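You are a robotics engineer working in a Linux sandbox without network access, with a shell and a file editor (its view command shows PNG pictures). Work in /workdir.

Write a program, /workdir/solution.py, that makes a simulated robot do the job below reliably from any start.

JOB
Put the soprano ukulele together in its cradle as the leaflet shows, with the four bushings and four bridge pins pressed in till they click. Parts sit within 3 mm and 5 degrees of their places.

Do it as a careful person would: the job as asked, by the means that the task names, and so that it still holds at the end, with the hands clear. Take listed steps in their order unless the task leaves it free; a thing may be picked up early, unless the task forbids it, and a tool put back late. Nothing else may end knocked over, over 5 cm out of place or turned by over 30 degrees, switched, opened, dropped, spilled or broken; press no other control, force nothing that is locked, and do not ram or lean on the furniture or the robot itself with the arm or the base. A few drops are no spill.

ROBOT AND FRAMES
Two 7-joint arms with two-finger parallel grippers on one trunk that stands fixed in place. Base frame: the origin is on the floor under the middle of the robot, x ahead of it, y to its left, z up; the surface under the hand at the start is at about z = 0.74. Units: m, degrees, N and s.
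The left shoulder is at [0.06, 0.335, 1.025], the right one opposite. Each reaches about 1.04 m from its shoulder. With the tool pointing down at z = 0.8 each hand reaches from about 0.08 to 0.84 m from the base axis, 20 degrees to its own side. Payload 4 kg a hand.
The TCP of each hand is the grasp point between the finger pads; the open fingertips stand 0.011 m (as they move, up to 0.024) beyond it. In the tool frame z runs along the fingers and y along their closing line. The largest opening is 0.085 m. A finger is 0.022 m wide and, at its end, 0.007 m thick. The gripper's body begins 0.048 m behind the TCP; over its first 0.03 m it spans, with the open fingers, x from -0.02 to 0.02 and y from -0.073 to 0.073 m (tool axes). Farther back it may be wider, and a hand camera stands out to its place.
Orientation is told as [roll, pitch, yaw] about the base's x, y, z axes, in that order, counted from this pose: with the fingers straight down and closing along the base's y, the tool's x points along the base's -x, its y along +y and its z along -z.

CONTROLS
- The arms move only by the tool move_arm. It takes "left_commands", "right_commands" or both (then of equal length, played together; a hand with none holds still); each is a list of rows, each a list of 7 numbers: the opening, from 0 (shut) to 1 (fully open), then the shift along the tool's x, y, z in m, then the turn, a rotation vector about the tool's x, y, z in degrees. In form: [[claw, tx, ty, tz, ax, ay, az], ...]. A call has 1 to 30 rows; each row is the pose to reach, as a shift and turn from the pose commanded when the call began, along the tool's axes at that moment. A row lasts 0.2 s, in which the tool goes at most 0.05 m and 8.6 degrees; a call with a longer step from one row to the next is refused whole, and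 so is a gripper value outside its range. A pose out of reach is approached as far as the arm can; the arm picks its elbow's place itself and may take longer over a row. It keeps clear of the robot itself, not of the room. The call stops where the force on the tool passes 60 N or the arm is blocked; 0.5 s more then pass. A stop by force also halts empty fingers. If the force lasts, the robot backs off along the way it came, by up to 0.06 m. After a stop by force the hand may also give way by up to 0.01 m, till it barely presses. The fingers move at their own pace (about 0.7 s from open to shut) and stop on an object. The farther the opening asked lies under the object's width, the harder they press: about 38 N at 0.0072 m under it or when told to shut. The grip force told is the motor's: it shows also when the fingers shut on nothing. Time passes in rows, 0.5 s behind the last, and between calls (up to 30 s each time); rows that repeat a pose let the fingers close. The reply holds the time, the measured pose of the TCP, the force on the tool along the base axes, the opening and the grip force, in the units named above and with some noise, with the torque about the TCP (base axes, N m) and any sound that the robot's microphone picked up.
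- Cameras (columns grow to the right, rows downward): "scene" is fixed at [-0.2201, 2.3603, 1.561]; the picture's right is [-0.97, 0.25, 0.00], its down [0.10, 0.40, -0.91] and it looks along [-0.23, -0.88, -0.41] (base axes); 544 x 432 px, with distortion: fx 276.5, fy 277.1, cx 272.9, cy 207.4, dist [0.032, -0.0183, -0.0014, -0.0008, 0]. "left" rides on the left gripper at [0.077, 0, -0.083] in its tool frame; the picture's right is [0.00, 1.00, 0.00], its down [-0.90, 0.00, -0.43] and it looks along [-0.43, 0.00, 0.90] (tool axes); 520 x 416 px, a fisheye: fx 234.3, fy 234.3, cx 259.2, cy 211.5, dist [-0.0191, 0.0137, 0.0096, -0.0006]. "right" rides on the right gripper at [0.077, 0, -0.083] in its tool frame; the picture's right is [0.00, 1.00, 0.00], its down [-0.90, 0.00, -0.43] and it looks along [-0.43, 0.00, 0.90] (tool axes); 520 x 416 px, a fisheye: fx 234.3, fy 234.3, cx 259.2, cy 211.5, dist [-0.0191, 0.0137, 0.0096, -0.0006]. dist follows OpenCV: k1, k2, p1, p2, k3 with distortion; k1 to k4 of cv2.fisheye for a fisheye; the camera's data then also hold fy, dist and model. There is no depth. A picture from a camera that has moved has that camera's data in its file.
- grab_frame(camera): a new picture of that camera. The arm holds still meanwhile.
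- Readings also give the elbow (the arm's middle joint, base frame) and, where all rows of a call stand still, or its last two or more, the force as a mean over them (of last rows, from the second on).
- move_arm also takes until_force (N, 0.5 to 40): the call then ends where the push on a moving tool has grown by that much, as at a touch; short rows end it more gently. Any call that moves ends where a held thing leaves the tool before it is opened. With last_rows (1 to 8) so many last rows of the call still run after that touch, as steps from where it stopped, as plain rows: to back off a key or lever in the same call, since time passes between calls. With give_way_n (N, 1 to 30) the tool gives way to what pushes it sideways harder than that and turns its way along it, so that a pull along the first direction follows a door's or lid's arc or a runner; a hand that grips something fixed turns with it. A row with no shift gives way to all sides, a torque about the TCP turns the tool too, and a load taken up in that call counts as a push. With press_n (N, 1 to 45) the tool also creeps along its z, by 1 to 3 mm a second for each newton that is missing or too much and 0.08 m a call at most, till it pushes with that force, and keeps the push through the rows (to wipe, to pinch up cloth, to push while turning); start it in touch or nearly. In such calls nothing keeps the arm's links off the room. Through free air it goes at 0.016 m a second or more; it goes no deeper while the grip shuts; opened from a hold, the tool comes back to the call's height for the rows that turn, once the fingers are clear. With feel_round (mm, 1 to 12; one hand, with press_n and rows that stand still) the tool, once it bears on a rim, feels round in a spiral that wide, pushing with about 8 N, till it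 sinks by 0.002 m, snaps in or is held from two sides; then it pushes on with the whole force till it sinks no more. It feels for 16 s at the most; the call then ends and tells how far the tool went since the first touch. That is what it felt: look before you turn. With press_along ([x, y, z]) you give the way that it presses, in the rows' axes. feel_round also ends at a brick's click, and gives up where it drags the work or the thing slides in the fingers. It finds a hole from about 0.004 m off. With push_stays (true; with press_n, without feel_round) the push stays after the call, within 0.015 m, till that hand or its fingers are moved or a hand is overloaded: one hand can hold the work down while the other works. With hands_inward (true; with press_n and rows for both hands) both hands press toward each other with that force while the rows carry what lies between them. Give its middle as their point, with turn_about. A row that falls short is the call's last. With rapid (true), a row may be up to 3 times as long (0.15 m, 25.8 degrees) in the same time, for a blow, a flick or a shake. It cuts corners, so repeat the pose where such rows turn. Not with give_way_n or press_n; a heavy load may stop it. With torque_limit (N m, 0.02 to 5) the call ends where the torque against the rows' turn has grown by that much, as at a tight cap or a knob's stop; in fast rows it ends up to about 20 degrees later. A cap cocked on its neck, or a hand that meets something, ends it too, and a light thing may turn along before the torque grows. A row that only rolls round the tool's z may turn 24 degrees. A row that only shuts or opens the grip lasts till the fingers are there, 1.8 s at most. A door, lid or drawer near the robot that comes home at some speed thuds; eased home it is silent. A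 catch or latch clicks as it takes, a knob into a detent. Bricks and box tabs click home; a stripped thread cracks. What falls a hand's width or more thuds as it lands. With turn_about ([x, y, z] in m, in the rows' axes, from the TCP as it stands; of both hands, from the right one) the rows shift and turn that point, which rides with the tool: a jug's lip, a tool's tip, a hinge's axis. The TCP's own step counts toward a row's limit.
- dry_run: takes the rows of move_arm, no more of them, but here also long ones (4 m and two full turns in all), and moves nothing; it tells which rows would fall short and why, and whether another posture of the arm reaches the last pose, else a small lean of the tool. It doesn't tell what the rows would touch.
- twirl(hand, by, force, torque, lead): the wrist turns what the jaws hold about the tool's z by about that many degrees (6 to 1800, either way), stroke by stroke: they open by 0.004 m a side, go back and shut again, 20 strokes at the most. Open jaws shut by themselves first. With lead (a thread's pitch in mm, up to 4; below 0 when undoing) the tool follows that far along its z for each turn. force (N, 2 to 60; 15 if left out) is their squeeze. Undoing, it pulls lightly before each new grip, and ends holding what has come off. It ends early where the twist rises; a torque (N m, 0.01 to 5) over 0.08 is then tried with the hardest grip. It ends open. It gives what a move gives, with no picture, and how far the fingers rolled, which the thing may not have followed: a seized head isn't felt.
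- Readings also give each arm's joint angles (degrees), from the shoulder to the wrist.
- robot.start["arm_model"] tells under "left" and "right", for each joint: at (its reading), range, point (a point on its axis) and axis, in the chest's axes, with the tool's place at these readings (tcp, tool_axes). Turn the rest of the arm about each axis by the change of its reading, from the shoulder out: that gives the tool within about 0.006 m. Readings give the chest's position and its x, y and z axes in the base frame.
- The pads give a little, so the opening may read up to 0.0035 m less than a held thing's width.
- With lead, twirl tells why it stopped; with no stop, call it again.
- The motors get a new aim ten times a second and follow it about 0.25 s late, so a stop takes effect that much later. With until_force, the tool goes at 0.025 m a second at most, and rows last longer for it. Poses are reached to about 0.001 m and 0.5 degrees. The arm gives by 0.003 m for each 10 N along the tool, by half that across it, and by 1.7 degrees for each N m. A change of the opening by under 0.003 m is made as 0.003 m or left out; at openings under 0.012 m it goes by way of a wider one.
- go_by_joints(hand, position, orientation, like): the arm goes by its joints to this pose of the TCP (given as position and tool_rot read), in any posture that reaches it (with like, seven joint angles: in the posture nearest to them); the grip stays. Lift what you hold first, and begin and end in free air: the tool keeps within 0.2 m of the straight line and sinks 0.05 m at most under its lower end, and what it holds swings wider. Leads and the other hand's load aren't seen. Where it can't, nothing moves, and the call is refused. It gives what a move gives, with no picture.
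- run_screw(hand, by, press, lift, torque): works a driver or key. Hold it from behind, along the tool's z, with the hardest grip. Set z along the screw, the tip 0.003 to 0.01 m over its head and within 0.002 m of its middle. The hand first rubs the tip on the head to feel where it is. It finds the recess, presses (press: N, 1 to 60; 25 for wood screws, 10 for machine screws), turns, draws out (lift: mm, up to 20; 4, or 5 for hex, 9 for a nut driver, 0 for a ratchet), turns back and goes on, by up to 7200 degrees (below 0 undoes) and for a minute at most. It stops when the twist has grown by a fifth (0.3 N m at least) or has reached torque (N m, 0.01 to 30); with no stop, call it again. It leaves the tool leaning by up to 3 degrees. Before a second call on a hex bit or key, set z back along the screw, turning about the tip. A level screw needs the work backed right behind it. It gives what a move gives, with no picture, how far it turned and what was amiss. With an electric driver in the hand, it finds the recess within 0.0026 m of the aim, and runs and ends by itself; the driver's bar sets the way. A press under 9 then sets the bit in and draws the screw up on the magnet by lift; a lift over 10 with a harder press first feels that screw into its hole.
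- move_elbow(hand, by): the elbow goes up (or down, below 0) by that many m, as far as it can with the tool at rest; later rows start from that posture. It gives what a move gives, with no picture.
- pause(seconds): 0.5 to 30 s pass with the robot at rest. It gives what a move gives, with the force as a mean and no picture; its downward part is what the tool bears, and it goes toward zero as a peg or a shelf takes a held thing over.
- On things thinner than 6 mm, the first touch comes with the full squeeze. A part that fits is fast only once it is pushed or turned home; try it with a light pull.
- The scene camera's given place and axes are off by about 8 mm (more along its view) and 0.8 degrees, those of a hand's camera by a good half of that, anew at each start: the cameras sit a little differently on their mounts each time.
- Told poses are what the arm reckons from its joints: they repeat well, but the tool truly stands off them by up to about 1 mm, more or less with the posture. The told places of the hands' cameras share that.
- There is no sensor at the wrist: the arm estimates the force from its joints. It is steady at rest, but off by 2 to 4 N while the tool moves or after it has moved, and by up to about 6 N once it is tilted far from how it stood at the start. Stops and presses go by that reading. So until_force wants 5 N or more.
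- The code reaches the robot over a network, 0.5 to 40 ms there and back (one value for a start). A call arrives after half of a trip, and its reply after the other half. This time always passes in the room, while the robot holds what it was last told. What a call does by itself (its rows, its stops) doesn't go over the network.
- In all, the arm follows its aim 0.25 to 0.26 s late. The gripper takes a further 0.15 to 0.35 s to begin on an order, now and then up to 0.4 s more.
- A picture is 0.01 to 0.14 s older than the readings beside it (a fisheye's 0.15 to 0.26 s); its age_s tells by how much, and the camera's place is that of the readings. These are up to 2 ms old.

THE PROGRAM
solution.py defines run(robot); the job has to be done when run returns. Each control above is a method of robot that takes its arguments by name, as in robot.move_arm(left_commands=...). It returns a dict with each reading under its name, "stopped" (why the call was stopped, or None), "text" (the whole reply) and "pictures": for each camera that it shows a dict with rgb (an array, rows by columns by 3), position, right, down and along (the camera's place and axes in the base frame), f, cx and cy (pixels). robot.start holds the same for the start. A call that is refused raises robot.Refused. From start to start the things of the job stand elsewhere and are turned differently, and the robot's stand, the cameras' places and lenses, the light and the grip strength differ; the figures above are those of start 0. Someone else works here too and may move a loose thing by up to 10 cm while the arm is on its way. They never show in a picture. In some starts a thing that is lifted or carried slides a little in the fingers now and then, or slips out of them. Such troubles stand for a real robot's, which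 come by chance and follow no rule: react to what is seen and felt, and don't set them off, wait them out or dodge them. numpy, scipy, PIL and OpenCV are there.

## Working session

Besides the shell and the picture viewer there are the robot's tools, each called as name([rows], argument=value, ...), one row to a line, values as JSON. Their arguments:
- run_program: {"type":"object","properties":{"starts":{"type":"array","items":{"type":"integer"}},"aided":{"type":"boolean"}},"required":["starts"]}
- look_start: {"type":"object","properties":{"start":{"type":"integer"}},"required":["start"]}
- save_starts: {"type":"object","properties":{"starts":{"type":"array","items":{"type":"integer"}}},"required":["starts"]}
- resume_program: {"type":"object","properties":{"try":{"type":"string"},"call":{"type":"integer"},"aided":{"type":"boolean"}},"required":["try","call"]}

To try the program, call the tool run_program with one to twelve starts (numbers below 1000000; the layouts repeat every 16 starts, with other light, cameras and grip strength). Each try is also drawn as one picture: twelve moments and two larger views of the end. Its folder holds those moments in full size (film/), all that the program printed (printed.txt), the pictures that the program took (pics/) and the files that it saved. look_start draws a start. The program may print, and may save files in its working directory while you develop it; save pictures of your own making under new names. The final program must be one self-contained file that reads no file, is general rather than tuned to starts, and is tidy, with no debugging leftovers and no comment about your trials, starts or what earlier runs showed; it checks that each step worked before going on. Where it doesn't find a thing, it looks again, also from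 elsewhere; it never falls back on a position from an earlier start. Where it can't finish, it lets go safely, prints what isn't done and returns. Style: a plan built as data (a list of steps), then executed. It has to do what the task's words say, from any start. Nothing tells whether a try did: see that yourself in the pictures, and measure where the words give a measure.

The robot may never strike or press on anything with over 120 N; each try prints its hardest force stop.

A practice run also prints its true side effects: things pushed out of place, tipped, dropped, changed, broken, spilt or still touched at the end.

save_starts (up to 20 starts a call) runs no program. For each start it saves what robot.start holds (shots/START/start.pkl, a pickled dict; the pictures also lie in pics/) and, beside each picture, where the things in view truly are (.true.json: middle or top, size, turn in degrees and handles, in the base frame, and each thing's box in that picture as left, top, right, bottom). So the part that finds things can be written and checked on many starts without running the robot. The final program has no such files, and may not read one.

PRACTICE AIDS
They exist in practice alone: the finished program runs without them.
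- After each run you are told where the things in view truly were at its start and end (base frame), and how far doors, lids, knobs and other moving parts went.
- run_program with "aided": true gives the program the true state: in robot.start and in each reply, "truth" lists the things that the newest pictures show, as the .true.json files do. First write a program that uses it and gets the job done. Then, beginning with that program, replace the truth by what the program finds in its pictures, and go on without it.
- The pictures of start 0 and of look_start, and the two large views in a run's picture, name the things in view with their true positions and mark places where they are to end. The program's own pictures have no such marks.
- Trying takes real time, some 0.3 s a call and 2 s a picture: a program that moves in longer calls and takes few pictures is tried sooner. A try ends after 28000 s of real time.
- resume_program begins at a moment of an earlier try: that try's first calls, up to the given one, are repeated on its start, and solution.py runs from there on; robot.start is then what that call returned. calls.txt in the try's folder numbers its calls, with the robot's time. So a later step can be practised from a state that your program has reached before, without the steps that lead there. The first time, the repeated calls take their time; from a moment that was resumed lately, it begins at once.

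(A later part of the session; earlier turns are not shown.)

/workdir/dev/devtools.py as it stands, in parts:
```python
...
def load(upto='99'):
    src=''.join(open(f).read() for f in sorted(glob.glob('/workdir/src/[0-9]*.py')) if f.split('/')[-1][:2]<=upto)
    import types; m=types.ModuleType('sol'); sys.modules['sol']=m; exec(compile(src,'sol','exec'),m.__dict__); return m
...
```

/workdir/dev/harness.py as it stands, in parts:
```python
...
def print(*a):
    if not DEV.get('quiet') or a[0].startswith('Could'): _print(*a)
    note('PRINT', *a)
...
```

run_program(starts=[28,29,30,31,32,33,34,35,36,37,38,39], aided=true)

```text
start 28: the program ran to its end; ended at 950 s after 654 calls; force stops 0; side effects: none; picture: runs/057_start28/film.png
truly, at the start (base frame, m): ukulele neck middle [0.728, -0.075, 0.779], turned -90.0 degrees; fretboard middle [0.735, 0.221, 0.765], turned -90.0 degrees; bone nut middle [0.725, -0.265, 0.766], turned -90.0 degrees; bridge middle [0.72, 0.4, 0.765], turned -90.0 degrees; bone saddle middle [0.56, 0.36, 0.766], turned -90.0 degrees; bridge pin middle [0.491, 0.466, 0.743], turned 100.0 degrees; bridge pin middle [0.444, 0.431, 0.743], turned -139.0 degrees; bridge pin middle [0.492, 0.432, 0.756], turned 23.0 degrees; tuner bushing middle [0.53, -0.23, 0.764], turned -90.0 degrees; tuner bushing middle [0.56, -0.275, 0.764], turned -90.0 degrees; tuner bushing middle [0.59, -0.23, 0.764], turned -90.0 degrees; tuner bushing middle [0.62, -0.275, 0.764], turned -90.0 degrees; soprano ukulele body middle [0.583, 0.205, 0.784], turned -90.0 degrees; ukulele workboard middle [0.635, 0.07, 0.767], turned -90.0 degrees
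truly, at the end (base frame, m): ukulele neck middle [0.584, -0.039, 0.794], turned -90.0 degrees; fretboard middle [0.584, 0.023, 0.81], turned -90.0 degrees; bone nut middle [0.585, -0.086, 0.81], turned -89.0 degrees; bridge middle [0.583, 0.269, 0.812], turned -90.0 degrees; bone saddle middle [0.583, 0.262, 0.816], turned -90.0 degrees; bridge pin middle [0.576, 0.274, 0.812], turned 115.0 degrees; bridge pin middle [0.589, 0.274, 0.812], turned 110.0 degrees; bridge pin middle [0.602, 0.274, 0.812], turned 111.0 degrees; bridge pin middle [0.563, 0.274, 0.812], turned 24.0 degrees; tuner bushing middle [0.6, -0.119, 0.808], turned -90.0 degrees; tuner bushing middle [0.568, -0.119, 0.808], turned -90.0 degrees; tuner bushing middle [0.601, -0.154, 0.808], turned -89.0 degrees; tuner bushing middle [0.569, -0.154, 0.808], turned -89.0 degrees; teal t-shirt middle [0.608, -0.58, 0.772], its own corners (two of the hem, then the upper outer ends) [[0.529, -0.585, 0.741], [0.601, -0.576, 0.741], [0.658, -0.679, 0.741], [0.553, -0.504, 0.741]], the middle of its top edge [0.692, -0.603, 0.745], 20% lying open; blue plug middle [0.415, 0.713, 0.747], turned 31.0 degrees; yellow plug middle [0.385, 0.713, 0.747], turned 168.0 degrees
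The pin: it is not where it was seen.

start 29: the program ran to its end; ended at 1190 s after 888 calls; force stops 0; side effects: none; picture: runs/057_start29/film.png
truly, at the start (base frame, m): ukulele neck middle [0.778, -0.225, 0.779], turned -90.0 degrees; fretboard middle [0.785, 0.071, 0.765], turned -90.0 degrees; bone nut middle [0.775, -0.415, 0.766], turned -90.0 degrees; bridge middle [0.77, 0.25, 0.765], turned -90.0 degrees; bone saddle middle [0.61, 0.21, 0.766], turned -90.0 degrees; tuner bushing middle [0.58, -0.38, 0.764], turned -90.0 degrees; tuner bushing middle [0.61, -0.425, 0.764], turned -90.0 degrees; soprano ukulele body middle [0.633, 0.055, 0.784], turned -90.0 degrees
truly, at the end (base frame, m): ukulele neck middle [0.635, -0.191, 0.794], turned -90.0 degrees; fretboard middle [0.634, -0.129, 0.81], turned -90.0 degrees; bone nut middle [0.636, -0.238, 0.81], turned -89.0 degrees; bridge middle [0.633, 0.117, 0.812], turned -90.0 degrees; bone saddle middle [0.634, 0.11, 0.816], turned -90.0 degrees; bridge pin middle [0.614, 0.122, 0.812], turned 175.0 degrees; bridge pin middle [0.627, 0.122, 0.812], turned 51.0 degrees; bridge pin middle [0.64, 0.122, 0.812], turned 107.0 degrees; bridge pin middle [0.653, 0.122, 0.812], turned 81.0 degrees; tuner bushing middle [0.651, -0.271, 0.808], turned -90.0 degrees; tuner bushing middle [0.619, -0.271, 0.808], turned -90.0 degrees; tuner bushing middle [0.651, -0.306, 0.808], turned -90.0 degrees; tuner bushing middle [0.619, -0.306, 0.808], turned -90.0 degrees; yellow plug middle [0.395, 0.563, 0.747], turned 119.0 degrees; yellow plug middle [0.435, 0.563, 0.747], turned 168.0 degrees; red plug middle [0.365, 0.563, 0.747], turned 171.0 degrees
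The nut: it does not go in.
The pin: it has slid in the fingers.

start 30: the program ran to its end; ended at 1030 s after 751 calls; force stops 0; side effects: none; picture: runs/057_start30/film.png
truly, at the start (base frame, m): ukulele neck middle [0.778, -0.126, 0.779], turned -90.0 degrees; fretboard middle [0.785, 0.17, 0.765], turned -90.0 degrees; bone nut middle [0.775, -0.315, 0.766], turned -90.0 degrees; bridge middle [0.77, 0.35, 0.765], turned -90.0 degrees; bone saddle middle [0.61, 0.31, 0.766], turned -90.0 degrees; bridge pin middle [0.541, 0.429, 0.743], turned -96.0 degrees; bridge pin middle [0.526, 0.309, 0.743], turned 159.0 degrees; tuner bushing middle [0.58, -0.28, 0.764], turned -90.0 degrees; tuner bushing middle [0.61, -0.325, 0.764], turned -90.0 degrees; tuner bushing middle [0.64, -0.28, 0.764], turned -90.0 degrees; tuner bushing middle [0.67, -0.325, 0.764], turned -90.0 degrees; soprano ukulele body middle [0.633, 0.155, 0.784], turned -90.0 degrees; ukulele workboard middle [0.685, 0.02, 0.767], turned -90.0 degrees
truly, at the end (base frame, m): ukulele neck middle [0.632, -0.091, 0.794], turned -90.0 degrees; fretboard middle [0.632, -0.029, 0.81], turned -90.0 degrees; bone nut middle [0.632, -0.138, 0.81], turned -90.0 degrees; bridge middle [0.634, 0.217, 0.812], turned -90.0 degrees; bone saddle middle [0.634, 0.21, 0.816], turned -90.0 degrees; bridge pin middle [0.64, 0.222, 0.812], turned 79.0 degrees; bridge pin middle [0.615, 0.222, 0.812], turned -72.0 degrees; bridge pin middle [0.653, 0.222, 0.812], turned 114.0 degrees; bridge pin middle [0.627, 0.222, 0.812], turned 179.0 degrees; tuner bushing middle [0.648, -0.171, 0.808], turned -91.0 degrees; tuner bushing middle [0.616, -0.17, 0.808], turned -90.0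 degrees; tuner bushing middle [0.647, -0.206, 0.808], turned -90.0 degrees; tuner bushing middle [0.615, -0.205, 0.808], turned -90.0 degrees; yellow plug middle [0.395, 0.663, 0.747], turned 119.0 degrees; red plug middle [0.365, 0.663, 0.747], turned 171.0 degrees; yellow plug middle [0.435, 0.663, 0.747], turned 168.0 degrees
The pin: it does not go in.

start 31: the program ran to its end; ended at 1340 s after 919 calls; force stops 0; side effects: none; picture: runs/057_start31/film.png
truly, at the start (base frame, m): ukulele neck middle [0.778, -0.126, 0.779], turned -90.0 degrees; fretboard middle [0.785, 0.17, 0.765], turned -90.0 degrees; bone nut middle [0.775, -0.315, 0.766], turned -90.0 degrees; bridge middle [0.77, 0.35, 0.765], turned -90.0 degrees; bone saddle middle [0.61, 0.31, 0.766], turned -90.0 degrees; bridge pin middle [0.504, 0.329, 0.743], turned -152.0 degrees; bridge pin middle [0.58, 0.333, 0.756], turned 148.0 degrees; tuner bushing middle [0.61, -0.325, 0.764], turned -90.0 degrees; soprano ukulele body middle [0.633, 0.155, 0.784], turned -90.0 degrees; ukulele workboard middle [0.685, 0.02, 0.767], turned -90.0 degrees
truly, at the end (base frame, m): ukulele neck middle [0.634, -0.091, 0.794], turned -90.0 degrees; fretboard middle [0.634, -0.029, 0.81], turned -90.0 degrees; bone nut middle [0.634, -0.137, 0.81], turned -90.0 degrees; bridge middle [0.634, 0.218, 0.812], turned -90.0 degrees; bone saddle middle [0.634, 0.211, 0.816], turned -90.0 degrees; bridge pin middle [0.627, 0.223, 0.812], turned 110.0 degrees; bridge pin middle [0.64, 0.223, 0.812], turned 82.0 degrees; bridge pin middle [0.614, 0.223, 0.812], turned 111.0 degrees; bridge pin middle [0.653, 0.223, 0.812], turned 85.0 degrees; tuner bushing middle [0.651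, -0.17, 0.808], turned -89.0 degrees; tuner bushing middle [0.619, -0.17, 0.808], turned -90.0 degrees; tuner bushing middle [0.651, -0.205, 0.808], turned -89.0 degrees; tuner bushing middle [0.619, -0.205, 0.808], turned -26.0 degrees; yellow plug middle [0.395, 0.663, 0.747], turned 119.0 degrees; red plug middle [0.365, 0.663, 0.747], turned 171.0 degrees; yellow plug middle [0.435, 0.663, 0.747], turned 168.0 degrees
truly, parts that move: care kit box front wall turns from 90 (shut) to 0 (open) degrees: -0 at the start, -0 to -0 on the way, -0 at the end; care kit box inner wall turns from 90 (shut) to 0 (open) degrees: 0 at the start, 0 to 0 on the way, 0 at the end; care kit box back wall turns from 90 (shut) to 0 (open) degrees: -0 at the start, -0 to -0 on the way, -0 at the end; care kit box lid turns from 90 (shut) to 0 (open) degrees: 0 at the start, 0 to 0 on the way, 0 at the end; care kit box right back ear turns from 90 (shut) to 0 (open) degrees: 0 at the start, 0 to 0 on the way, 0 at the end; care kit box right side turns from 90 (shut) to 0 (open) degrees: 0 at the start, 0 to 0 on the way, 0 at the end; care kit box right lid wing turns from 90 (shut) to 0 (open) degrees: 0 at the start, 0 to 0 on the way, 0 at the end; care kit box right front ear turns from 90 (shut) to 0 (open) degrees: -0 at the start, -0 to -0 on the way, -0 at the end
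The neck: it slipped out of the fingers.
The nut: it slipped out of the fingers.
The nut: it is not where it was seen.
The bushing: it slipped out of the fingers.
The pin: the fingers closed on nothing.
The pin: it does not go in.

start 32: the program ran to its end; ended at 1014 s after 723 calls; force stops 0; side effects: none; picture: runs/057_start32/film.png
truly, at the start (base frame, m): ukulele neck middle [0.64, -0.124, 0.77], turned -175.0 degrees; fretboard middle [0.735, 0.12, 0.765], turned -90.0 degrees; bone nut middle [0.725, -0.365, 0.766], turned -90.0 degrees; bridge middle [0.72, 0.3, 0.765], turned -90.0 degrees; bone saddle middle [0.56, 0.26, 0.766], turned -90.0 degrees; bridge pin middle [0.533, 0.374, 0.743], turned -163.0 degrees; bridge pin middle [0.466, 0.342, 0.743], turned 66.0 degrees; bridge pin middle [0.46, 0.261, 0.743], turned 117.0 degrees; tuner bushing middle [0.53, -0.33, 0.764], turned -90.0 degrees; tuner bushing middle [0.56, -0.375, 0.764], turned -90.0 degrees; tuner bushing middle [0.59, -0.33, 0.764], turned -90.0 degrees; tuner bushing middle [0.62, -0.375, 0.764], turned -90.0 degrees; soprano ukulele body middle [0.583, 0.105, 0.784], turned -90.0 degrees; ukulele workboard middle [0.635, -0.03, 0.767], turned -90.0 degrees
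truly, at the end (base frame, m): ukulele neck middle [0.583, -0.14, 0.794], turned -90.0 degrees; fretboard middle [0.583, -0.078, 0.81], turned -90.0 degrees; bone nut middle [0.583, -0.187, 0.81], turned -90.0 degrees; bridge middle [0.584, 0.168, 0.812], turned -90.0 degrees; bone saddle middle [0.585, 0.161, 0.816], turned -90.0 degrees; bridge pin middle [0.591, 0.173, 0.812], turned 116.0 degrees; bridge pin middle [0.578, 0.173, 0.812], turned 84.0 degrees; bridge pin middle [0.565, 0.173, 0.812], turned 75.0 degrees; bridge pin middle [0.604, 0.173, 0.812], turned 76.0 degrees; tuner bushing middle [0.599, -0.22, 0.808], turned -90.0 degrees; tuner bushing middle [0.567, -0.219, 0.808], turned -90.0 degrees; tuner bushing middle [0.599, -0.255, 0.808], turned -90.0 degrees; tuner bushing middle [0.567, -0.254, 0.808], turned -90.0 degrees; blue plug middle [0.415, 0.613, 0.747], turned 31.0 degrees; yellow plug middle [0.385, 0.613, 0.747], turned 168.0 degrees; blue plug middle [0.455, 0.613, 0.747], turned 170.0 degrees
The neck: it slipped out of the fingers.

start 33: the program ran to its end; ended at 1048 s after 726 calls; force stops 0; side effects: none; picture: runs/057_start33/film.png
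truly, at the start (base frame, m): ukulele neck middle [0.778, -0.226, 0.779], turned -90.0 degrees; fretboard middle [0.785, 0.07, 0.765], turned -90.0 degrees; bone nut middle [0.775, -0.415, 0.766], turned -90.0 degrees; bridge middle [0.77, 0.25, 0.765], turned -90.0 degrees; bone saddle middle [0.61, 0.21, 0.766], turned -90.0 degrees; bridge pin middle [0.504, 0.289, 0.743], turned 54.0 degrees; bridge pin middle [0.51, 0.244, 0.743], turned 180.0 degrees; bridge pin middle [0.612, 0.285, 0.756], turned 142.0 degrees; tuner bushing middle [0.58, -0.38, 0.764], turned -90.0 degrees; tuner bushing middle [0.61, -0.425, 0.764], turned -90.0 degrees; tuner bushing middle [0.64, -0.38, 0.764], turned -90.0 degrees; tuner bushing middle [0.67, -0.425, 0.764], turned -90.0 degrees; soprano ukulele body middle [0.633, 0.055, 0.784], turned -90.0 degrees; ukulele workboard middle [0.685, -0.08, 0.767], turned -90.0 degrees
truly, at the end (base frame, m): ukulele neck middle [0.634, -0.191, 0.794], turned -90.0 degrees; fretboard middle [0.634, -0.129, 0.81], turned -90.0 degrees; bone nut middle [0.635, -0.238, 0.81], turned -89.0 degrees; bridge middle [0.633, 0.117, 0.812], turned -90.0 degrees; bone saddle middle [0.634, 0.11, 0.816], turned -90.0 degrees; bridge pin middle [0.627, 0.122, 0.812], turned 83.0 degrees; bridge pin middle [0.64, 0.122, 0.812], turned 83.0 degrees; bridge pin middle [0.614, 0.122, 0.812], turned -16.0 degrees; bridge pin middle [0.653, 0.122, 0.812], turned 67.0 degrees; tuner bushing middle [0.651, -0.271, 0.808], turned -89.0 degrees; tuner bushing middle [0.619, -0.271, 0.808], turned -90.0 degrees; tuner bushing middle [0.651, -0.306, 0.808], turned -89.0 degrees; tuner bushing middle [0.619, -0.306, 0.808], turned -90.0 degrees; yellow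 plug middle [0.395, 0.563, 0.747], turned 119.0 degrees; red plug middle [0.365, 0.563, 0.747], turned 171.0 degrees; yellow plug middle [0.435, 0.563, 0.747], turned 168.0 degrees
The pin: it had to be drawn out of a corner.
The pin: it is not where it was seen.

start 34: the program ran to its end; ended at 1002 s after 675 calls; force stops 0; side effects: none; picture: runs/057_start34/film.png
truly, at the start (base frame, m): ukulele neck middle [0.705, -0.191, 0.77], turned -1.0 degrees; fretboard middle [0.785, 0.121, 0.765], turned -90.0 degrees; bone nut middle [0.775, -0.365, 0.766], turned -90.0 degrees; bridge middle [0.77, 0.3, 0.765], turned -90.0 degrees; bone saddle middle [0.61, 0.26, 0.766], turned -90.0 degrees; soprano ukulele body middle [0.633, 0.105, 0.784], turned -90.0 degrees
truly, at the end (base frame, m): ukulele neck middle [0.633, -0.14, 0.794], turned -89.0 degrees; fretboard middle [0.633, -0.078, 0.81], turned -90.0 degrees; bone nut middle [0.634, -0.187, 0.81], turned -90.0 degrees; bridge middle [0.636, 0.169, 0.812], turned -91.0 degrees; bone saddle middle [0.636, 0.162, 0.816], turned -91.0 degrees; bridge pin middle [0.656, 0.174, 0.812], turned 112.0 degrees; bridge pin middle [0.617, 0.175, 0.812], turned -75.0 degrees; bridge pin middle [0.63, 0.175, 0.812], turned 135.0 degrees; bridge pin middle [0.643, 0.174, 0.812], turned 81.0 degrees; tuner bushing middle [0.65, -0.219, 0.808], turned -90.0 degrees; tuner bushing middle [0.618, -0.219, 0.808], turned -90.0 degrees; tuner bushing middle [0.65, -0.254, 0.808], turned -90.0 degrees; tuner bushing middle [0.618, -0.254, 0.808], turned -90.0 degrees; yellow plug middle [0.395, 0.613, 0.747], turned 119.0 degrees; yellow plug middle [0.435, 0.613, 0.747], turned 168.0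 degrees; red plug middle [0.365, 0.613, 0.747], turned 171.0 degrees
The pin: it is not where it was seen.
The pin: something is in the way of the fingers.

start 35: the program ran to its end; ended at 946 s after 674 calls; force stops 0; side effects: none; picture: runs/057_start35/film.png
truly, at the start (base frame, m): ukulele neck middle [0.728, -0.175, 0.779], turned -90.0 degrees; fretboard middle [0.735, 0.121, 0.765], turned -90.0 degrees; bone nut middle [0.725, -0.365, 0.766], turned -90.0 degrees; bridge middle [0.72, 0.3, 0.765], turned -90.0 degrees; bone saddle middle [0.56, 0.26, 0.766], turned -90.0 degrees; bridge pin middle [0.455, 0.364, 0.743], turned 66.0 degrees; tuner bushing middle [0.53, -0.33, 0.764], turned -90.0 degrees; tuner bushing middle [0.56, -0.375, 0.764], turned -90.0 degrees; tuner bushing middle [0.59, -0.33, 0.764], turned -90.0 degrees; tuner bushing middle [0.62, -0.375, 0.764], turned -90.0 degrees; soprano ukulele body middle [0.583, 0.105, 0.784], turned -90.0 degrees; ukulele workboard middle [0.635, -0.03, 0.767], turned -90.0 degrees
truly, at the end (base frame, m): ukulele neck middle [0.584, -0.139, 0.794], turned -90.0 degrees; fretboard middle [0.584, -0.077, 0.81], turned -90.0 degrees; bone nut middle [0.585, -0.186, 0.81], turned -89.0 degrees; bridge middle [0.583, 0.17, 0.812], turned -90.0 degrees; bone saddle middle [0.583, 0.163, 0.816], turned -90.0 degrees; bridge pin middle [0.564, 0.175, 0.812], turned -98.0 degrees; bridge pin middle [0.59, 0.175, 0.812], turned 107.0 degrees; bridge pin middle [0.577, 0.175, 0.812], turned 76.0 degrees; bridge pin middle [0.603, 0.175, 0.812], turned 112.0 degrees; tuner bushing middle [0.601, -0.219, 0.808], turned -90.0 degrees; tuner bushing middle [0.569,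 -0.219, 0.808], turned -89.0 degrees; tuner bushing middle [0.601, -0.254, 0.808], turned -90.0 degrees; tuner bushing middle [0.569, -0.254, 0.808], turned -90.0 degrees; yellow plug middle [0.385, 0.613, 0.747], turned 168.0 degrees; blue plug middle [0.415, 0.613, 0.747], turned 31.0 degrees; yellow plug middle [0.345, 0.613, 0.747], turned 119.0 degrees
The nut: it slipped out of the fingers.

start 36: the program ran to its end; ended at 884 s after 628 calls; force stops 0; side effects: none; picture: runs/057_start36/film.png
truly, at the start (base frame, m): ukulele neck middle [0.728, -0.175, 0.779], turned -90.0 degrees; fretboard middle [0.735, 0.121, 0.765], turned -90.0 degrees; bone nut middle [0.725, -0.365, 0.766], turned -90.0 degrees; bridge middle [0.72, 0.3, 0.765], turned -90.0 degrees; bone saddle middle [0.56, 0.26, 0.766], turned -90.0 degrees; bridge pin middle [0.467, 0.324, 0.743], turned -135.0 degrees; tuner bushing middle [0.53, -0.33, 0.764], turned -90.0 degrees; tuner bushing middle [0.56, -0.375, 0.764], turned -90.0 degrees; tuner bushing middle [0.59, -0.33, 0.764], turned -90.0 degrees; tuner bushing middle [0.62, -0.375, 0.764], turned -90.0 degrees; soprano ukulele body middle [0.583, 0.105, 0.784], turned -90.0 degrees; ukulele workboard middle [0.635, -0.03, 0.767], turned -90.0 degrees
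truly, at the end (base frame, m): ukulele neck middle [0.583, -0.14, 0.794], turned -90.0 degrees; fretboard middle [0.583, -0.078, 0.81], turned -90.0 degrees; bone nut middle [0.583, -0.186, 0.81], turned -90.0 degrees; bridge middle [0.583, 0.168, 0.812], turned -90.0 degrees; bone saddle middle [0.584, 0.162, 0.816], turned -90.0 degrees; bridge pin middle [0.577, 0.173, 0.812], turned 112.0 degrees; bridge pin middle [0.564, 0.173, 0.812], turned 83.0 degrees; bridge pin middle [0.59, 0.173, 0.812], turned 111.0 degrees; bridge pin middle [0.603, 0.173, 0.812], turned -161.0 degrees; tuner bushing middle [0.598, -0.219, 0.808], turned -91.0 degrees; tuner bushing middle [0.566, -0.219, 0.808], turned -90.0 degrees; tuner bushing middle [0.598, -0.254, 0.808], turned -90.0 degrees; tuner bushing middle [0.566, -0.254, 0.808], turned -91.0 degrees; blue plug middle [0.415, 0.613, 0.747], turned 31.0 degrees; yellow plug middle [0.385, 0.613, 0.747], turned 168.0 degrees; blue plug middle [0.455, 0.613, 0.747], turned 170.0 degrees

start 37: the program ran to its end; ended at 1079 s after 774 calls; force stops 0; side effects: none; picture: runs/057_start37/film.png
truly, at the start (base frame, m): ukulele neck middle [0.801, -0.105, 0.77], turned 90.0 degrees; fretboard middle [0.785, 0.221, 0.765], turned -90.0 degrees; bone nut middle [0.775, -0.265, 0.766], turned -90.0 degrees; bridge middle [0.77, 0.4, 0.765], turned -90.0 degrees; bone saddle middle [0.61, 0.36, 0.766], turned -90.0 degrees; bridge pin middle [0.502, 0.391, 0.743], turned 90.0 degrees; bridge pin middle [0.498, 0.451, 0.743], turned -144.0 degrees; bridge pin middle [0.528, 0.435, 0.743], turned 158.0 degrees; tuner bushing middle [0.58, -0.23, 0.764], turned -90.0 degrees; tuner bushing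 middle [0.61, -0.275, 0.764], turned -90.0 degrees; tuner bushing middle [0.64, -0.23, 0.764], turned -90.0 degrees; tuner bushing middle [0.67, -0.275, 0.764], turned -90.0 degrees; soprano ukulele body middle [0.633, 0.205, 0.784], turned -90.0 degrees; ukulele workboard middle [0.685, 0.07, 0.767], turned -90.0 degrees
truly, at the end (base frame, m): ukulele neck middle [0.633, -0.04, 0.794], turned -90.0 degrees; fretboard middle [0.483, 0.037, 0.742], turned -90.0 degrees; bone nut middle [0.775, -0.265, 0.766], turned -90.0 degrees; bridge middle [0.77, 0.4, 0.765], turned -90.0 degrees; tuner bushing middle [0.58, -0.23, 0.764], turned -90.0 degrees; tuner bushing middle [0.61, -0.275, 0.764], turned -90.0 degrees; tuner bushing middle [0.64, -0.23, 0.764], turned -90.0 degrees; tuner bushing middle [0.67, -0.275, 0.764], turned -90.0 degrees; yellow plug middle [0.395, 0.713, 0.747], turned 119.0 degrees; red plug middle [0.365, 0.713, 0.747], turned 171.0 degrees; yellow plug middle [0.435, 0.713, 0.747], turned 168.0 degrees; blue plug middle [0.465, 0.713, 0.747], turned 31.0 degrees; red plug middle [0.325, 0.713, 0.747], turned 13.0 degrees; teal t-shirt middle [0.658, -0.58, 0.772], its own corners (two of the hem, then the upper outer ends) [[0.579, -0.585, 0.741], [0.651, -0.576, 0.741], [0.708, -0.679, 0.741], [0.603, -0.504, 0.741]], the middle of its top edge [0.742, -0.603, 0.745], 20% lying open; blue plug middle [0.505, 0.713, 0.747], turned 170.0 degrees; green plug middle [0.535, 0.713, 0.747], turned 130.0 degrees
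truly, parts that move: care kit box right lid wing turns from 90 (shut) to 0 (open) degrees: 0 at the start, 0 to 0 on the way, 0 at the end; care kit box lid turns from 90 (shut) to 0 (open) degrees: 0 at the start, 0 to 0 on the way, 0 at the end; care kit box inner wall turns from 90 (shut) to 0 (open) degrees: 0 at the start, 0 to 0 on the way, 0 at the end; care kit box front wall turns from 90 (shut) to 0 (open) degrees: -0 at the start, -0 to -0 on the way, -0 at the end; care kit box back wall turns from 90 (shut) to 0 (open) degrees: -0 at the start, -0 to -0 on the way, -0 at the end; care kit box right back ear turns from 90 (shut) to 0 (open) degrees: 0 at the start, 0 to 0 on the way, 0 at the end; care kit box right side turns from 90 (shut) to 0 (open) degrees: 0 at the start, 0 to 0 on the way, 0 at the end; care kit box right front ear turns from 90 (shut) to 0 (open) degrees: -0 at the start, -0 to -0 on the way, -0 at the end
The fretboard: the left hand did not get where it was sent.
The fretboard: the left hand did not get where it was sent.
The fretboard: the left hand did not get where it was sent.
The fretboard: the left hand did not get where it was sent.
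The fretboard: the left hand did not get where it was sent.
The fretboard: the left hand did not get where it was sent.
The fretboard: the left hand did not get where it was sent.
The fretboard: the left hand did not get where it was sent.
The fretboard: the left hand did not get where it was sent.
The fretboard: the left hand did not get where it was sent.
The fretboard: the left hand did not get where it was sent.
The fretboard: the left hand did not get where it was sent.
The fretboard: the left hand did not get where it was sent.
The fretboard: the left hand did not get where it was sent.
The fretboard: the left hand did not get where it was sent.
The fretboard: the left hand did not get where it was sent.
Could not fit the fretboard: it went wrong every time.
The fretboard: the left hand did not get where it was sent.
The fretboard: the left hand did not get where it was sent.
The fretboard: the left hand did not get where it was sent.
The fretboard: the left hand did not get where it was sent.
The fretboard: the left hand did not get where it was sent.
The fretboard: the left hand did not get where it was sent.
The fretboard: the left hand did not get where it was sent.
The fretboard: the left hand did not get where it was sent.
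The fretboard: the left hand did not get where it was sent.
The fretboard: the left hand did not get where it was sent.
The fretboard: the left hand did not get where it was sent.
The fretboard: the left hand did not get where it was sent.
The fretboard: the left hand did not get where it was sent.
The fretboard: the left hand did not get where it was sent.
The fretboard: the left hand did not get where it was sent.
The fretboard: the left hand did not get where it was sent.
Could not fit the fretboard: it went wrong every time.

start 38: the program ran to its end; ended at 1283 s after 985 calls; force stops 0; side effects: none; picture: runs/057_start38/film.png
truly, at the start (base frame, m): ukulele neck middle [0.728, -0.225, 0.779], turned -90.0 degrees; fretboard middle [0.735, 0.071, 0.765], turned -90.0 degrees; bone nut middle [0.725, -0.415, 0.766], turned -90.0 degrees; bridge middle [0.72, 0.25, 0.765], turned -90.0 degrees; bone saddle middle [0.56, 0.21, 0.766], turned -90.0 degrees; bridge pin middle [0.463, 0.205, 0.743], turned 139.0 degrees; bridge pin middle [0.444, 0.234, 0.743], turned -148.0 degrees; tuner bushing middle [0.53, -0.38, 0.764], turned -90.0 degrees; tuner bushing middle [0.56, -0.425, 0.764], turned -90.0 degrees; soprano ukulele body middle [0.583, 0.055, 0.784], turned -90.0 degrees; ukulele workboard middle [0.635, -0.08, 0.767], turned -90.0 degrees
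truly, at the end (base frame, m): ukulele neck middle [0.584, -0.19, 0.794], turned -90.0 degrees; fretboard middle [0.584, -0.128, 0.81], turned -90.0 degrees; bone nut middle [0.584, -0.237, 0.81], turned -91.0 degrees; bridge middle [0.583, 0.118, 0.812], turned -89.0 degrees; bone saddle middle [0.583, 0.111, 0.816], turned -89.0 degrees; bridge pin middle [0.563, 0.123, 0.812], turned 85.0 degrees; bridge pin middle [0.576, 0.123, 0.812], turned -159.0 degrees; bridge pin middle [0.589, 0.123, 0.812], turned 116.0 degrees; bridge pin middle [0.602, 0.123, 0.812], turned 73.0 degrees; tuner bushing middle [0.6, -0.27, 0.808], turned -90.0 degrees; tuner bushing middle [0.568, -0.27, 0.808], turned -90.0 degrees; tuner bushing middle [0.6, -0.305, 0.808], turned -90.0 degrees; tuner bushing middle [0.568, -0.305, 0.808], turned -91.0 degrees; yellow plug middle [0.385, 0.563, 0.747], turned 168.0 degrees; blue plug middle [0.415, 0.563, 0.747], turned 31.0 degrees; yellow plug middle [0.345, 0.563, 0.747], turned 119.0 degrees
The neck: it slipped out of the fingers.
The saddle: it does not go in.

start 39: the program ran to its end; ended at 905 s after 629 calls; force stops 0; side effects: none; picture: runs/057_start39/film.png
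truly, at the start (base frame, m): ukulele neck middle [0.695, -0.096, 0.77], turned -173.0 degrees; fretboard middle [0.785, 0.17, 0.765], turned -90.0 degrees; bone nut middle [0.775, -0.315, 0.766], turned -90.0 degrees; bridge middle [0.77, 0.35, 0.765], turned -90.0 degrees; bone saddle middle [0.61, 0.31, 0.766], turned -90.0 degrees; bridge pin middle [0.492, 0.274, 0.743], turned 135.0 degrees; bridge pin middle [0.69, 0.391, 0.756], turned 180.0 degrees; tuner bushing middle [0.58, -0.28, 0.764], turned -90.0 degrees; tuner bushing middle [0.61, -0.325, 0.764], turned -90.0 degrees; tuner bushing middle [0.64, -0.28, 0.764], turned -90.0 degrees; tuner bushing middle [0.67, -0.325, 0.764], turned -90.0 degrees; soprano ukulele body middle [0.633, 0.155, 0.784], turned -90.0 degrees; ukulele workboard middle [0.685, 0.02, 0.767], turned -90.0 degrees
truly, at the end (base frame, m): ukulele neck middle [0.634, -0.09, 0.794], turned -90.0 degrees; fretboard middle [0.634, -0.027, 0.81], turned -90.0 degrees; bone nut middle [0.635, -0.136, 0.81], turned -90.0 degrees; bridge middle [0.633, 0.219, 0.812], turned -90.0 degrees; bone saddle middle [0.634, 0.212, 0.816], turned -89.0 degrees; bridge pin middle [0.614, 0.224, 0.812], turned 47.0 degrees; bridge pin middle [0.64, 0.224, 0.812], turned 87.0 degrees; bridge pin middle [0.627, 0.224, 0.812], turned 108.0 degrees; bridge pin middle [0.653, 0.224, 0.812], turned 77.0 degrees; tuner bushing middle [0.651, -0.169, 0.808], turned -90.0 degrees; tuner bushing middle [0.619, -0.169, 0.808], turned -90.0 degrees; tuner bushing middle [0.651, -0.204, 0.808], turned -89.0 degrees; tuner bushing middle [0.619, -0.204, 0.808], turned -90.0 degrees; yellow plug middle [0.395, 0.663, 0.747], turned 119.0 degrees; red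 plug middle [0.365, 0.663, 0.747], turned 171.0 degrees; yellow plug middle [0.435, 0.663, 0.747], turned 168.0 degrees
The pin: it has slid in the fingers.
```

```bash
cd /workdir; grep -n "==== step 8" -A42 runs/057_start37/notes.txt | cut -c1-230; awk '$1>=104 && $1<=135' runs/057_start37/trace.txt | cut -c1-210
```

```text
37: 114  201.1 ==== step 8 fit the fretboard real 184
38- 120  212.8 examine fretboard [ 2.44 -0.7  -1.83  0.3  -0.07  0.48] [0.81] #24
39- 121  214.5    > left hand out of reach, approached as far as the arm can: row 4 (row 4: joint 1 at its end (1 is at the shoulder); short by 0.006 m and 0.0 degrees)
40- 124  217.4 examine fretboard [-0.04  0.05 -0.48  0.11 -0.01 -0.03] [0.8  0.82] #25
41- 127  223.5 grip 40.10 0.53 True [151.98  63.04 -22.82  -3.54  -0.52  89.9 ]
42- 129  228.7    > left hand out of reach, approached as far as the arm can: row 12 (row 12: joint 1 at its end (1 is at the shoulder); short by 0.011 m and 0.0 degrees)
43- 130  230.1    > left hand out of reach, approached as far as the arm can: row 1 (row 1: joint 1 at its end (1 is at the shoulder); short by 0.031 m and 0.0 degrees)
44- 131  230.8    > left hand out of reach, approached as far as the arm can: row 1 (row 1: joint 1 at its end (1 is at the shoulder); short by 0.015 m and 0.0 degrees)
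45- 131  230.8 PRINT The fretboard: the left hand did not get where it was sent.
46- 131  230.8 TROUBLE [ -26.3  -111.07   49.71 -127.34  126.89   -5.55]
47- 132  231.8    > left hand out of reach, approached as far as the arm can: row 2 (row 2: joint 1 at its end (1 is at the shoulder); short by 0.006 m and 0.0 degrees)
48- 141  245.0 examine fretboard [ 0.2   0.02 -0.9  -0.13  0.    0.13] [0.75] #26
49- 144  248.0 examine fretboard [ 0.08 -0.03 -0.21  0.11  0.04  0.01] [0.75 0.76] #27
50- 147  253.5 grip 40.10 0.68 True [-158.4  -111.15  -45.57    0.14   -0.04   89.93]
51- 149  256.4    > left hand out of reach, approached as far as the arm can: row 4 (row 4: joint 1 at its end (1 is at the shoulder); short by 0.004 m and 0.0 degrees)
52- 150  257.1    > left hand out of reach, approached as far as the arm can: row 1 (row 1: joint 1 at its end (1 is at the shoulder); short by 0.027 m and 1.0 degrees)
53- 151  257.8    > left hand out of reach, approached as far as the arm can: row 1 (row 1: joint 1 at its end (1 is at the shoulder); short by 0.017 m and 0.0 degrees)
54- 151  257.8 PRINT The fretboard: the left hand did not get where it was sent.
55- 151  257.8 TROUBLE [ -97.73 -120.88   33.61  127.97 -126.09    1.22]
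56- 161  271.8 examine fretboard [-0.81  0.08 -0.28  0.19 -0.05 -0.35] [0.8] #28
57- 164  274.9 examine fretboard [ 0.12 -0.09  0.25  0.02  0.04  0.03] [0.8  0.79] #29
58- 167  279.8 grip 40.10 -0.29 True [-149.94 -120.66  -45.3     0.14   -0.04   89.63]
59- 169  282.3    > left hand out of reach, approached as far as the arm can: row 3 (row 3: joint 1 at its end (1 is at the shoulder); short by 0.009 m and 0.0 degrees)
60- 170  283.0    > left hand out of reach, approached as far as the arm can: row 1 (row 1: joint 1 at its end (1 is at the shoulder); short by 0.023 m and 0.0 degrees)
61- 171  283.7    > left hand out of reach, approached as far as the arm can: row 1 (row 1: joint 1 at its end (1 is at the shoulder); short by 0.014 m and 0.0 degrees)
62- 171  283.7 PRINT The fretboard: the left hand did not get where it was sent.
63- 171  283.7 TROUBLE [-109.13 -122.95   15.81 -127.83  126.62   -0.55]
64- 181  296.9 examine fretboard [ 0.72 -0.08 -0.35  0.06  0.22  0.31] [0.79] #30
65- 184  299.9 examine fretboard [ 0.14  0.05  0.28 -0.06  0.01  0.02] [0.8  0.79] #31
66- 187  305.1 grip 40.10 -0.22 True [-149.05 -120.3   -45.47    0.09   -0.1    89.88]
67- 189  307.6    > left hand out of reach, approached as far as the arm can: row 3 (row 3: joint 1 at its end (1 is at the shoulder); short by 0.009 m and 0.0 degrees)
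68- 190  308.3    > left hand out of reach, approached as far as the arm can: row 1 (row 1: joint 1 at its end (1 is at the shoulder); short by 0.023 m and 0.0 degrees)
69- 191  309.0    > left hand out of reach, approached as far as the arm can: row 1 (row 1: joint 1 at its end (1 is at the shoulder); short by 0.016 m and 0.0 degrees)
70- 191  309.0 PRINT The fretboard: the left hand did not get where it was sent.
71- 191  309.0 TROUBLE [-110.53 -122.05   15.11  127.57 -126.58    0.45]
72- 201  322.2 examine fretboard [ 0.88 -0.07 -0.53  0.06 -0.08  0.41] [0.79] #32
73- 204  325.2 examine fretboard [-0.08  0.06  0.17  0.    0.05 -0.02] [0.79 0.76] #33
74- 207  329.8 grip 40.10 0.12 True [-150.08 -120.53  -45.51    0.12   -0.01   90.23]
75- 209  332.6    > left hand out of reach, approached as far as the arm can: row 4 (row 4: joint 1 at its end (1 is at the shoulder); short by 0.023 m and 0.0 degrees)
76- 210  333.4    > left hand out of reach, approached as far as the arm can: row 1 (row 1: joint 1 at its end (1 is at the shoulder); short by 0.018 m and 0.0 degrees)
77- 211  334.1    > left hand out of reach, approached as far as the arm can: row 1 (row 1: joint 1 at its end (1 is at the shoulder); short by 0.014 m and 0.0 degrees)
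78- 211  334.1 PRINT The fretboard: the left hand did not get where it was sent.
79- 211  334.1 TROUBLE [-105.04 -123.36   23.61  127.46 -126.69    0.67]
 104  185.6 move_ r rows 2 open 0.0  | pos [632.9  -5.6 857.3] rot [ -0.3  -0.2 -89.8] gap 37.9 grip 33 F [ 1.  -0.9  0. ] elb 1231 j [ 20  61 -30  46  26  78  49]
 105  192.1 move_ r rows 30 open 0.0 {'until_force': 6} | pos [632.8  -6.2 816.4] rot [ -0.1  -0.5 -89.8] gap 37.9 grip 32 F [-1.3  0.1  3.4] elb 1215 j [ 19  64 -31  49  29  73  47]
 106  194.3 move_ r rows 2 open 45.0  | pos [632.9  -6.2 816.4] rot [ -0.1  -0.5 -89.8] gap 44.9 grip 0 F [-0.3  0.6  0.7] elb 1215 j [ 19  64 -30  49  29  73  47]
 107  195.4 move_ r rows 3 open 45.0  | pos [632.6  -6.4 836.4] rot [ -0.1  -0.5 -89.8] gap 44.9 grip 0 F [-0.5  0.7  0.8] elb 1223 j [ 19  62 -31  48  28  76  48]
 108  196.1 move_ r rows 1 open 45.0  | pos [632.   -6.  852.2] rot [ -0.1  -0.5 -89.8] gap 44.9 grip 0 F [ 0.1 -1.   0.5] elb 1230 j [ 19  61 -31  47  28  77  48]
 109  197.4 move_ r rows 3 open 70.0  | pos [624.4  70.8 852.8] rot [  0.   0. -90.] gap 70.1 grip 0 F [ 0.2 -1.6  0.7] elb 1190 j [ 29  67 -30  32  27  84  46]
 110  198.7 move_ r rows 4 open 70.0  | pos [624.2  70.8 852.7] rot [  0.    0.1 -90. ] gap 70.1 grip 0 F [ 0.3 -1.6  0.6] elb 1190 j [ 28  67 -30  32  27  84  46]
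 112  199.8 move_ r rows 2 open 70.0  | pos [632.6  16.9 853.1] rot [  0.    0.1 -90. ] gap 70.1 grip 0 F [ 2.  -0.8  0.9] elb 1220 j [ 22  63 -30  43  27  79  48]
 113  201.1 move_ r rows 4 open 70.0  | pos [632.3  16.7 852.7] rot [  0.    0.1 -90. ] gap 70.1 grip 0 F [ 1.9 -0.8  0.9] elb 1220 j [ 22  63 -30  43  27  79  48]
 115  202.5 move_ r rows 3 open 70.0  | pos [632.6  17.  927.5] rot [  0.    0.1 -89.9] gap 70.1 grip 0 F [0.5 0.7 0.3] elb 1237 j [ 24  60 -30  34  26  89  50]
 116  206.2 move_ r rows 16 open 70.0  | pos [ 398.4 -479.9 1009.1] rot [  0.2  -0.2 -45. ] gap 70.1 grip 0 F [ 1.1 -0.1  0.2] elb 1427 j [-66  18 -54 100  16  69 142]
 117  207.5 move_ r rows 4 open 70.0  | pos [ 399.9 -479.3 1007.1] rot [ -0.4   0.  -45.1] gap 70.1 grip 0 F [0.7 0.  0.7] elb 1425 j [-65  19 -54 100  16  70 141]
 118  211.1 move_ l rows 13 open 52.0  | pos [778.3 286.1 863.9] rot [-2.4  2.2 89.5] gap 52.3 grip 0 F [-0.7  0.2 -0.1] elb 1131 j [171 -76 105  24  70  94  76]
 119  212.8 move_ l rows 6 open 52.0  | pos [783.1 287.7 820.4] rot [-2.5  2.2 89.5] gap 52.3 grip 0 F [0.4 0.6 0. ] elb 1108 j [170 -79 105  27  70  90  74]
 121  214.5 move_ l rows 4 open 52.0  | pos [783.  231.5 815. ] rot [-2.8  1.9 90. ] gap 52.3 grip 0 F [-0.4  0.5 -0.3] elb 1090 j [175 -82  95  25  81  92  70]
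 122  215.3 move_ l rows 1 open 52.0  | pos [779.5 227.5 815.9] rot [-2.5  2.1 90.1] gap 52.3 grip 0 F [ 0.3 -0.1  0.2] elb 1091 j [175 -82  95  26  81  92  69]
 123  217.4 move_ l rows 4 open 52.0  | pos [782.7 226.  800.5] rot [-2.8  1.9 90.1] gap 52.3 grip 0 F [-0.2 -0.1  0.8] elb 1082 j [175 -83  96  26  81  90  68]
 125  220.1 move_ l rows 4 open 52.0  | pos [783.7 226.7 800. ] rot [-2.8  1.9 90.1] gap 52.3 grip 0 F [ 0.8  1.1 -0.6] elb 1082 j [176 -83  96  26  81  90  69]
 126  221.7 move_ l rows 5 open 52.0 {'until_force': 8} | pos [783.  226.3 785.7] rot [-2.8  1.9 90.1] gap 52.3 grip 0 F [ 0.  -0.3  0. ] elb 1074 j [175 -84  96  27  82  89  68]
 127  223.5 move_ l rows 2 open 0.0  | pos [783.1 226.3 786. ] rot [-2.8  1.9 90.1] gap 40.1 grip 32 F [-0.3  0.3  0.3] elb 1074 j [175 -84  96  27  82  89  68]
 128  225.0 move_ l rows 5 open 0.0 {'until_force': 12} | pos [783.3 226.5 797.7] rot [-2.8  1.9 90.1] gap 40.1 grip 33 F [ 1.1 -0.3 -0.3] elb 1081 j [175 -83  96  26  81  90  68]
 129  228.7 move_ l rows 13 open 0.0  | pos [609.8  53.6 858.1] rot [-2.6  2.4 89.8] gap 40.1 grip 33 F [1.1 1.2 0.6] elb 1146 j [175 -74  93  69  75  89  26]
 130  230.1 move_ l rows 1 open 0.0  | pos [607.2  51.8 858.7] rot [-2.6  2.5 90.3] gap 40.1 grip 33 F [1.  0.1 0.7] elb 1146 j [175 -74  93  70  76  90  25]
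 131  230.8 move_ l rows 5 open 0.0  | pos [606.3  51.6 858. ] rot [-2.6  2.4 90.3] gap 40.1 grip 32 F [0.5 0.9 0.6] elb 1146 j [175 -74  93  70  76  90  24]
 132  231.8 move_ l rows 3 open 0.0  | pos [608.4  53.3 877.3] rot [-2.8  2.9 90.8] gap 40.1 grip 33 F [ 0.8 -0.1 -1.9] elb 1152 j [175 -73  91  69  76  91  24]
 133  234.1 move_ l rows 8 open 0.0  | pos [471.7  52.8 802.7] rot [-2.9  1.9 89.8] gap 40.1 grip 33 F [0.3 0.6 0.8] elb 1138 j [172 -75  93 100  79  82  -1]
 134  235.6 move_ l rows 5 open 0.0  | pos [472.8  52.1 773.2] rot [-2.8  1.9 89.9] gap 40.1 grip 32 F [0.6 0.  1. ] elb 1120 j [172 -78  96 101  82  80  -2]
 135  237.8 move_ l rows 8 open 0.0 {'until_force': 6} | pos [473.1  52.1 763.9] rot [-2.7  1.9 89.9] gap 40.1 grip 33 F [1.  0.9 1.2] elb 1114 j [172 -79  97 101  83  80  -2]
```

```bash
cd /workdir && awk '$4=="l" && $1<=120' runs/057_start37/trace.txt | sed 's/gap.*elb/elb/' | cut -c1-170 | tail -32; grep -n "def park" -A22 src/50_bench.py; grep -n "def take_hand" -A14 src/50_bench.py; python3 - <<'E'
import pickle
s=pickle.load(open('/workdir/start0/start.pkl','rb')) if __import__('os').path.exists('/workdir/start0/start.pkl') else None
import glob
f=glob.glob('/workdir/shots/*/start.pkl')[0]; s=pickle.load(open(f,'rb')); print(s['arm_model']['left']['range'], s['arm_model']['right']['range'])
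E
```

```text
   3   11.8 move_ l rows 8 open 0.0  | pos [599.3 192.1 862.9] rot [ 0.3 -0.1 44.9] elb 1234 j [161 -61 111  79  57  78  84]
   4   13.1 move_ l rows 4 open 0.0  | pos [599.4 191.9 857.7] rot [ 0.   0.1 45. ] elb 1231 j [161 -62 111  80  57  77  83]
   5   16.0 move_ l rows 15 open 0.0 {'until_force': 6} | pos [598.8 191.8 831.7] rot [ 0.   0.1 45. ] elb 1217 j [161 -64 112  81  59  75  82]
   6   17.5 move_ l rows 5 open 0.0 {'until_force': 6} | pos [599.  191.7 831.7] rot [ 0.  0. 45.] elb 1217 j [161 -64 112  81  59  75  82]
   7   18.2 move_ l rows 1 open 0.0  | pos [598.8 192.1 863.6] rot [-0.1  0.1 44.9] elb 1232 j [161 -61 110  80  58  78  83]
   8   20.4 move_ l rows 7 open 85.0  | pos [678.9 192.2 897.8] rot [0.  0.1 0. ] elb 1189 j [168 -68 104  54  64  92 140]
   9   21.7 move_ l rows 4 open 85.0  | pos [678.8 192.1 898. ] rot [ 0.  -0.1  0.1] elb 1189 j [168 -68 104  55  64  92 139]
  11   24.9 move_ l rows 13 open 85.0  | pos [629.  241.9 878.3] rot [-0.2 -0.2 89.9] elb 1250 j [159 -58 116  74  52  78  50]
  12   26.2 move_ l rows 4 open 85.0  | pos [629.  241.7 878.2] rot [-0.1 -0.2 89.8] elb 1250 j [159 -58 116  74  52  78  50]
  14   27.3 move_ l rows 3 open 85.0  | pos [629.2 211.5 918.1] rot [ 0.  20.3 90.1] elb 1229 j [148 -62 105  74  42  73  56]
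  15   28.6 move_ l rows 4 open 85.0  | pos [629.4 212.  918.1] rot [ 0.  20.3 90.2] elb 1229 j [148 -62 105  74  42  73  56]
  17   32.1 move_ l rows 14 open 85.0  | pos [589.2 192.4 878.4] rot [  -0.1    0.2 -179.8] elb 1315 j [169 -47 137  81  34  65 -38]
  18   33.5 move_ l rows 4 open 85.0  | pos [589.1 192.5 878.1] rot [   0.     0.2 -179.9] elb 1315 j [169 -47 137  81  34  65 -37]
  20   35.4 move_ l rows 2 open 85.0  | pos [588.4 192.1 918.4] rot [   0.     0.3 -179.8] elb 1328 j [168 -44 134  78  32  71 -36]
  21   36.7 move_ l rows 4 open 85.0  | pos [683.9 270.9 915.5] rot [  0.1  -0.7 180. ] elb 1264 j [167 -56 134  54  36  83 -22]
  22   38.0 move_ l rows 4 open 85.0  | pos [682.6 271.7 918.4] rot [ -0.2   0.3 179.9] elb 1272 j [166 -55 135  56  36  81 -22]
  24   39.9 move_ l rows 7 open 85.0  | pos [682.9 491.3 918.3] rot [  0.    0.3 179.9] elb 1254 j [148 -58 134  49  38  84  -1]
  25   41.2 move_ l rows 4 open 85.0  | pos [682.6 492.  917.9] rot [ -0.2   0.3 179.9] elb 1254 j [148 -58 134  49  38  84  -1]
  27   47.1 move_ l rows 26 open 85.0  | pos [592.7 492.3 918.3] rot [ 0.2 -0.1  0.2] elb 1345 j [ 149  -41  158   74   16   68 -172]
  28   48.4 move_ l rows 4 open 85.0  | pos [593.4 491.4 917.3] rot [-0.1  0.4  0.1] elb 1343 j [ 149  -41  158   74   16   68 -172]
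  30   50.1 move_ l rows 7 open 85.0  | pos [592.3 357.  918.1] rot [-0.9  0.  -0.7] elb 1364 j [ 171  -36  175   79    2   64 -175]
  31   50.8 move_ l rows 8 open 85.0  | pos [591.9 349.8 918. ] rot [-1.3 -0.1 -1.1] elb 1364 j [ 172  -36  175   80    2   64 -175]
  33   51.5 move_ l rows 1 open 85.0  | pos [591.7 349.5 927.8] rot [-1.2 -0.1 -1.1] elb 1367 j [ 171  -36  175   79    2   66 -176]
  34   58.4 move_ l rows 30 open 85.0  | pos [463.9 436.7 980.8] rot [  0.3   0.2 149.8] elb 1325 j [114 -45  92  98  46  83   1]
  35   61.9 move_ l rows 15 open 85.0  | pos [ 400.   481.4 1007.9] rot [-0.2 -0.1 44.8] elb 1251 j [104 -58  68 103  54 101  98]
  36   63.2 move_ l rows 4 open 85.0  | pos [ 399.2  480.6 1007.4] rot [-0.1 -0.1 45. ] elb 1251 j [104 -58  68 103  53 101  98]
 118  211.1 move_ l rows 13 open 52.0  | pos [778.3 286.1 863.9] rot [-2.4  2.2 89.5] elb 1131 j [171 -76 105  24  70  94  76]
 119  212.8 move_ l rows 6 open 52.0  | pos [783.1 287.7 820.4] rot [-2.5  2.2 89.5] elb 1108 j [170 -79 105  27  70  90  74]
54:    def park(self, hand):
55-        side = 1 if hand.side == "left" else -1
56-        spot = shift(400, side * 480, self.height(200)) @ turn(Z, side * 45) @ DOWN
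57-        if gap_between(hand.tool, spot)[0] > 20:
58-            hand.travel(spot, self.height(120))
59-
60-    def take_hand(self, side):
61-        """One hand, with the other out of its way."""
62-        for other in self.hands.values():
63-            if other.side != side:
64-                self.park(other)
65-        return self.hands[side]
66-
67-    def find_body(self):
68-        top = 740 - TABLE
69-        score, body = max((spot_body(hand.first_view, top) for hand in self.hands.values()), key=lambda f: f[0])
70-        for hand in self.hands.values():
71-            if score < 0.6:
72-                hand.move(shift(550, 150 * np.sign(hand.tool[1, 3]), 1080) @ DOWN)
73-                score, body = spot_body(hand.look(), top)
74-        if score < 0.6:
75-            raise Trouble("the body is not in sight")
76-        self.board = body
60:    def take_hand(self, side):
61-        """One hand, with the other out of its way."""
62-        for other in self.hands.values():
63-            if other.side != side:
64-                self.park(other)
65-        return self.hands[side]
66-
67-    def find_body(self):
68-        top = 740 - TABLE
69-        score, body = max((spot_body(hand.first_view, top) for hand in self.hands.values()), key=lambda f: f[0])
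70-        for hand in self.hands.values():
71-            if score < 0.6:
72-                hand.move(shift(550, 150 * np.sign(hand.tool[1, 3]), 1080) @ DOWN)
73-                score, body = spot_body(hand.look(), top)
74-        if score < 0.6:
[[-175.0, 175.0], [-126.0, 126.0], [-175.0, 175.0], [2.0, 145.0], [-175.0, 175.0], [-117.0, 117.0], [-175.0, 175.0]] [[-175.0, 175.0], [-126.0, 126.0], [-175.0, 175.0], [2.0, 145.0], [-175.0, 175.0], [-117.0, 117.0], [-175.0, 175.0]]
```

```bash
cd /workdir && python3 - <<'E'
import glob,re
# how often is an arm in the flipped shoulder posture?
for f in sorted(glob.glob('runs/05[1-7]*/trace.txt')):
    n={'l':[], 'r':[]}
    for l in open(f):
        g=re.search(r'^\s*(\d+)\s+\S+ \S+ (\w) .* j \[(.*)\]',l)
        if g:
            j=[int(x) for x in g.group(3).split()]
            if j[1]<-3 or abs(j[0])>130 or j[5]<0 or j[3]<0: n[g.group(2)].append((int(g.group(1)),j))
    for k,v in n.items():
        if v: print(f.split('/')[1],k,len(v),v[0],v[-1])
E
```

```text
051_start24 l 31 (3, [168, -58, 119, 76, 50, 74, 86]) (74, [175, -71, 95, 62, 70, 94, 41])
052_start19 l 180 (135, [42, 52, 63, 121, 62, -47, 11]) (332, [60, 71, 83, 60, 110, -94, -90])
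052_start24 l 39 (3, [167, -58, 119, 76, 51, 75, 86]) (82, [175, -71, 89, 66, 75, 98, 14])
053_start17 l 2 (136, [29, 36, 8, 127, 18, -2, 48]) (137, [29, 36, 8, 127, 18, -2, 48])
053_start21 r 99 (236, [42, 58, 22, 82, -46, -3, 18]) (346, [4, 82, -125, 88, -97, -118, 175])
057_start31 r 4 (190, [93, 101, 72, 123, -19, -33, -85]) (193, [92, 99, 72, 124, -18, -34, -84])
057_start37 l 611 (3, [161, -61, 111, 79, 57, 78, 84]) (770, [105, -59, 67, 103, 54, 102, 97])
```

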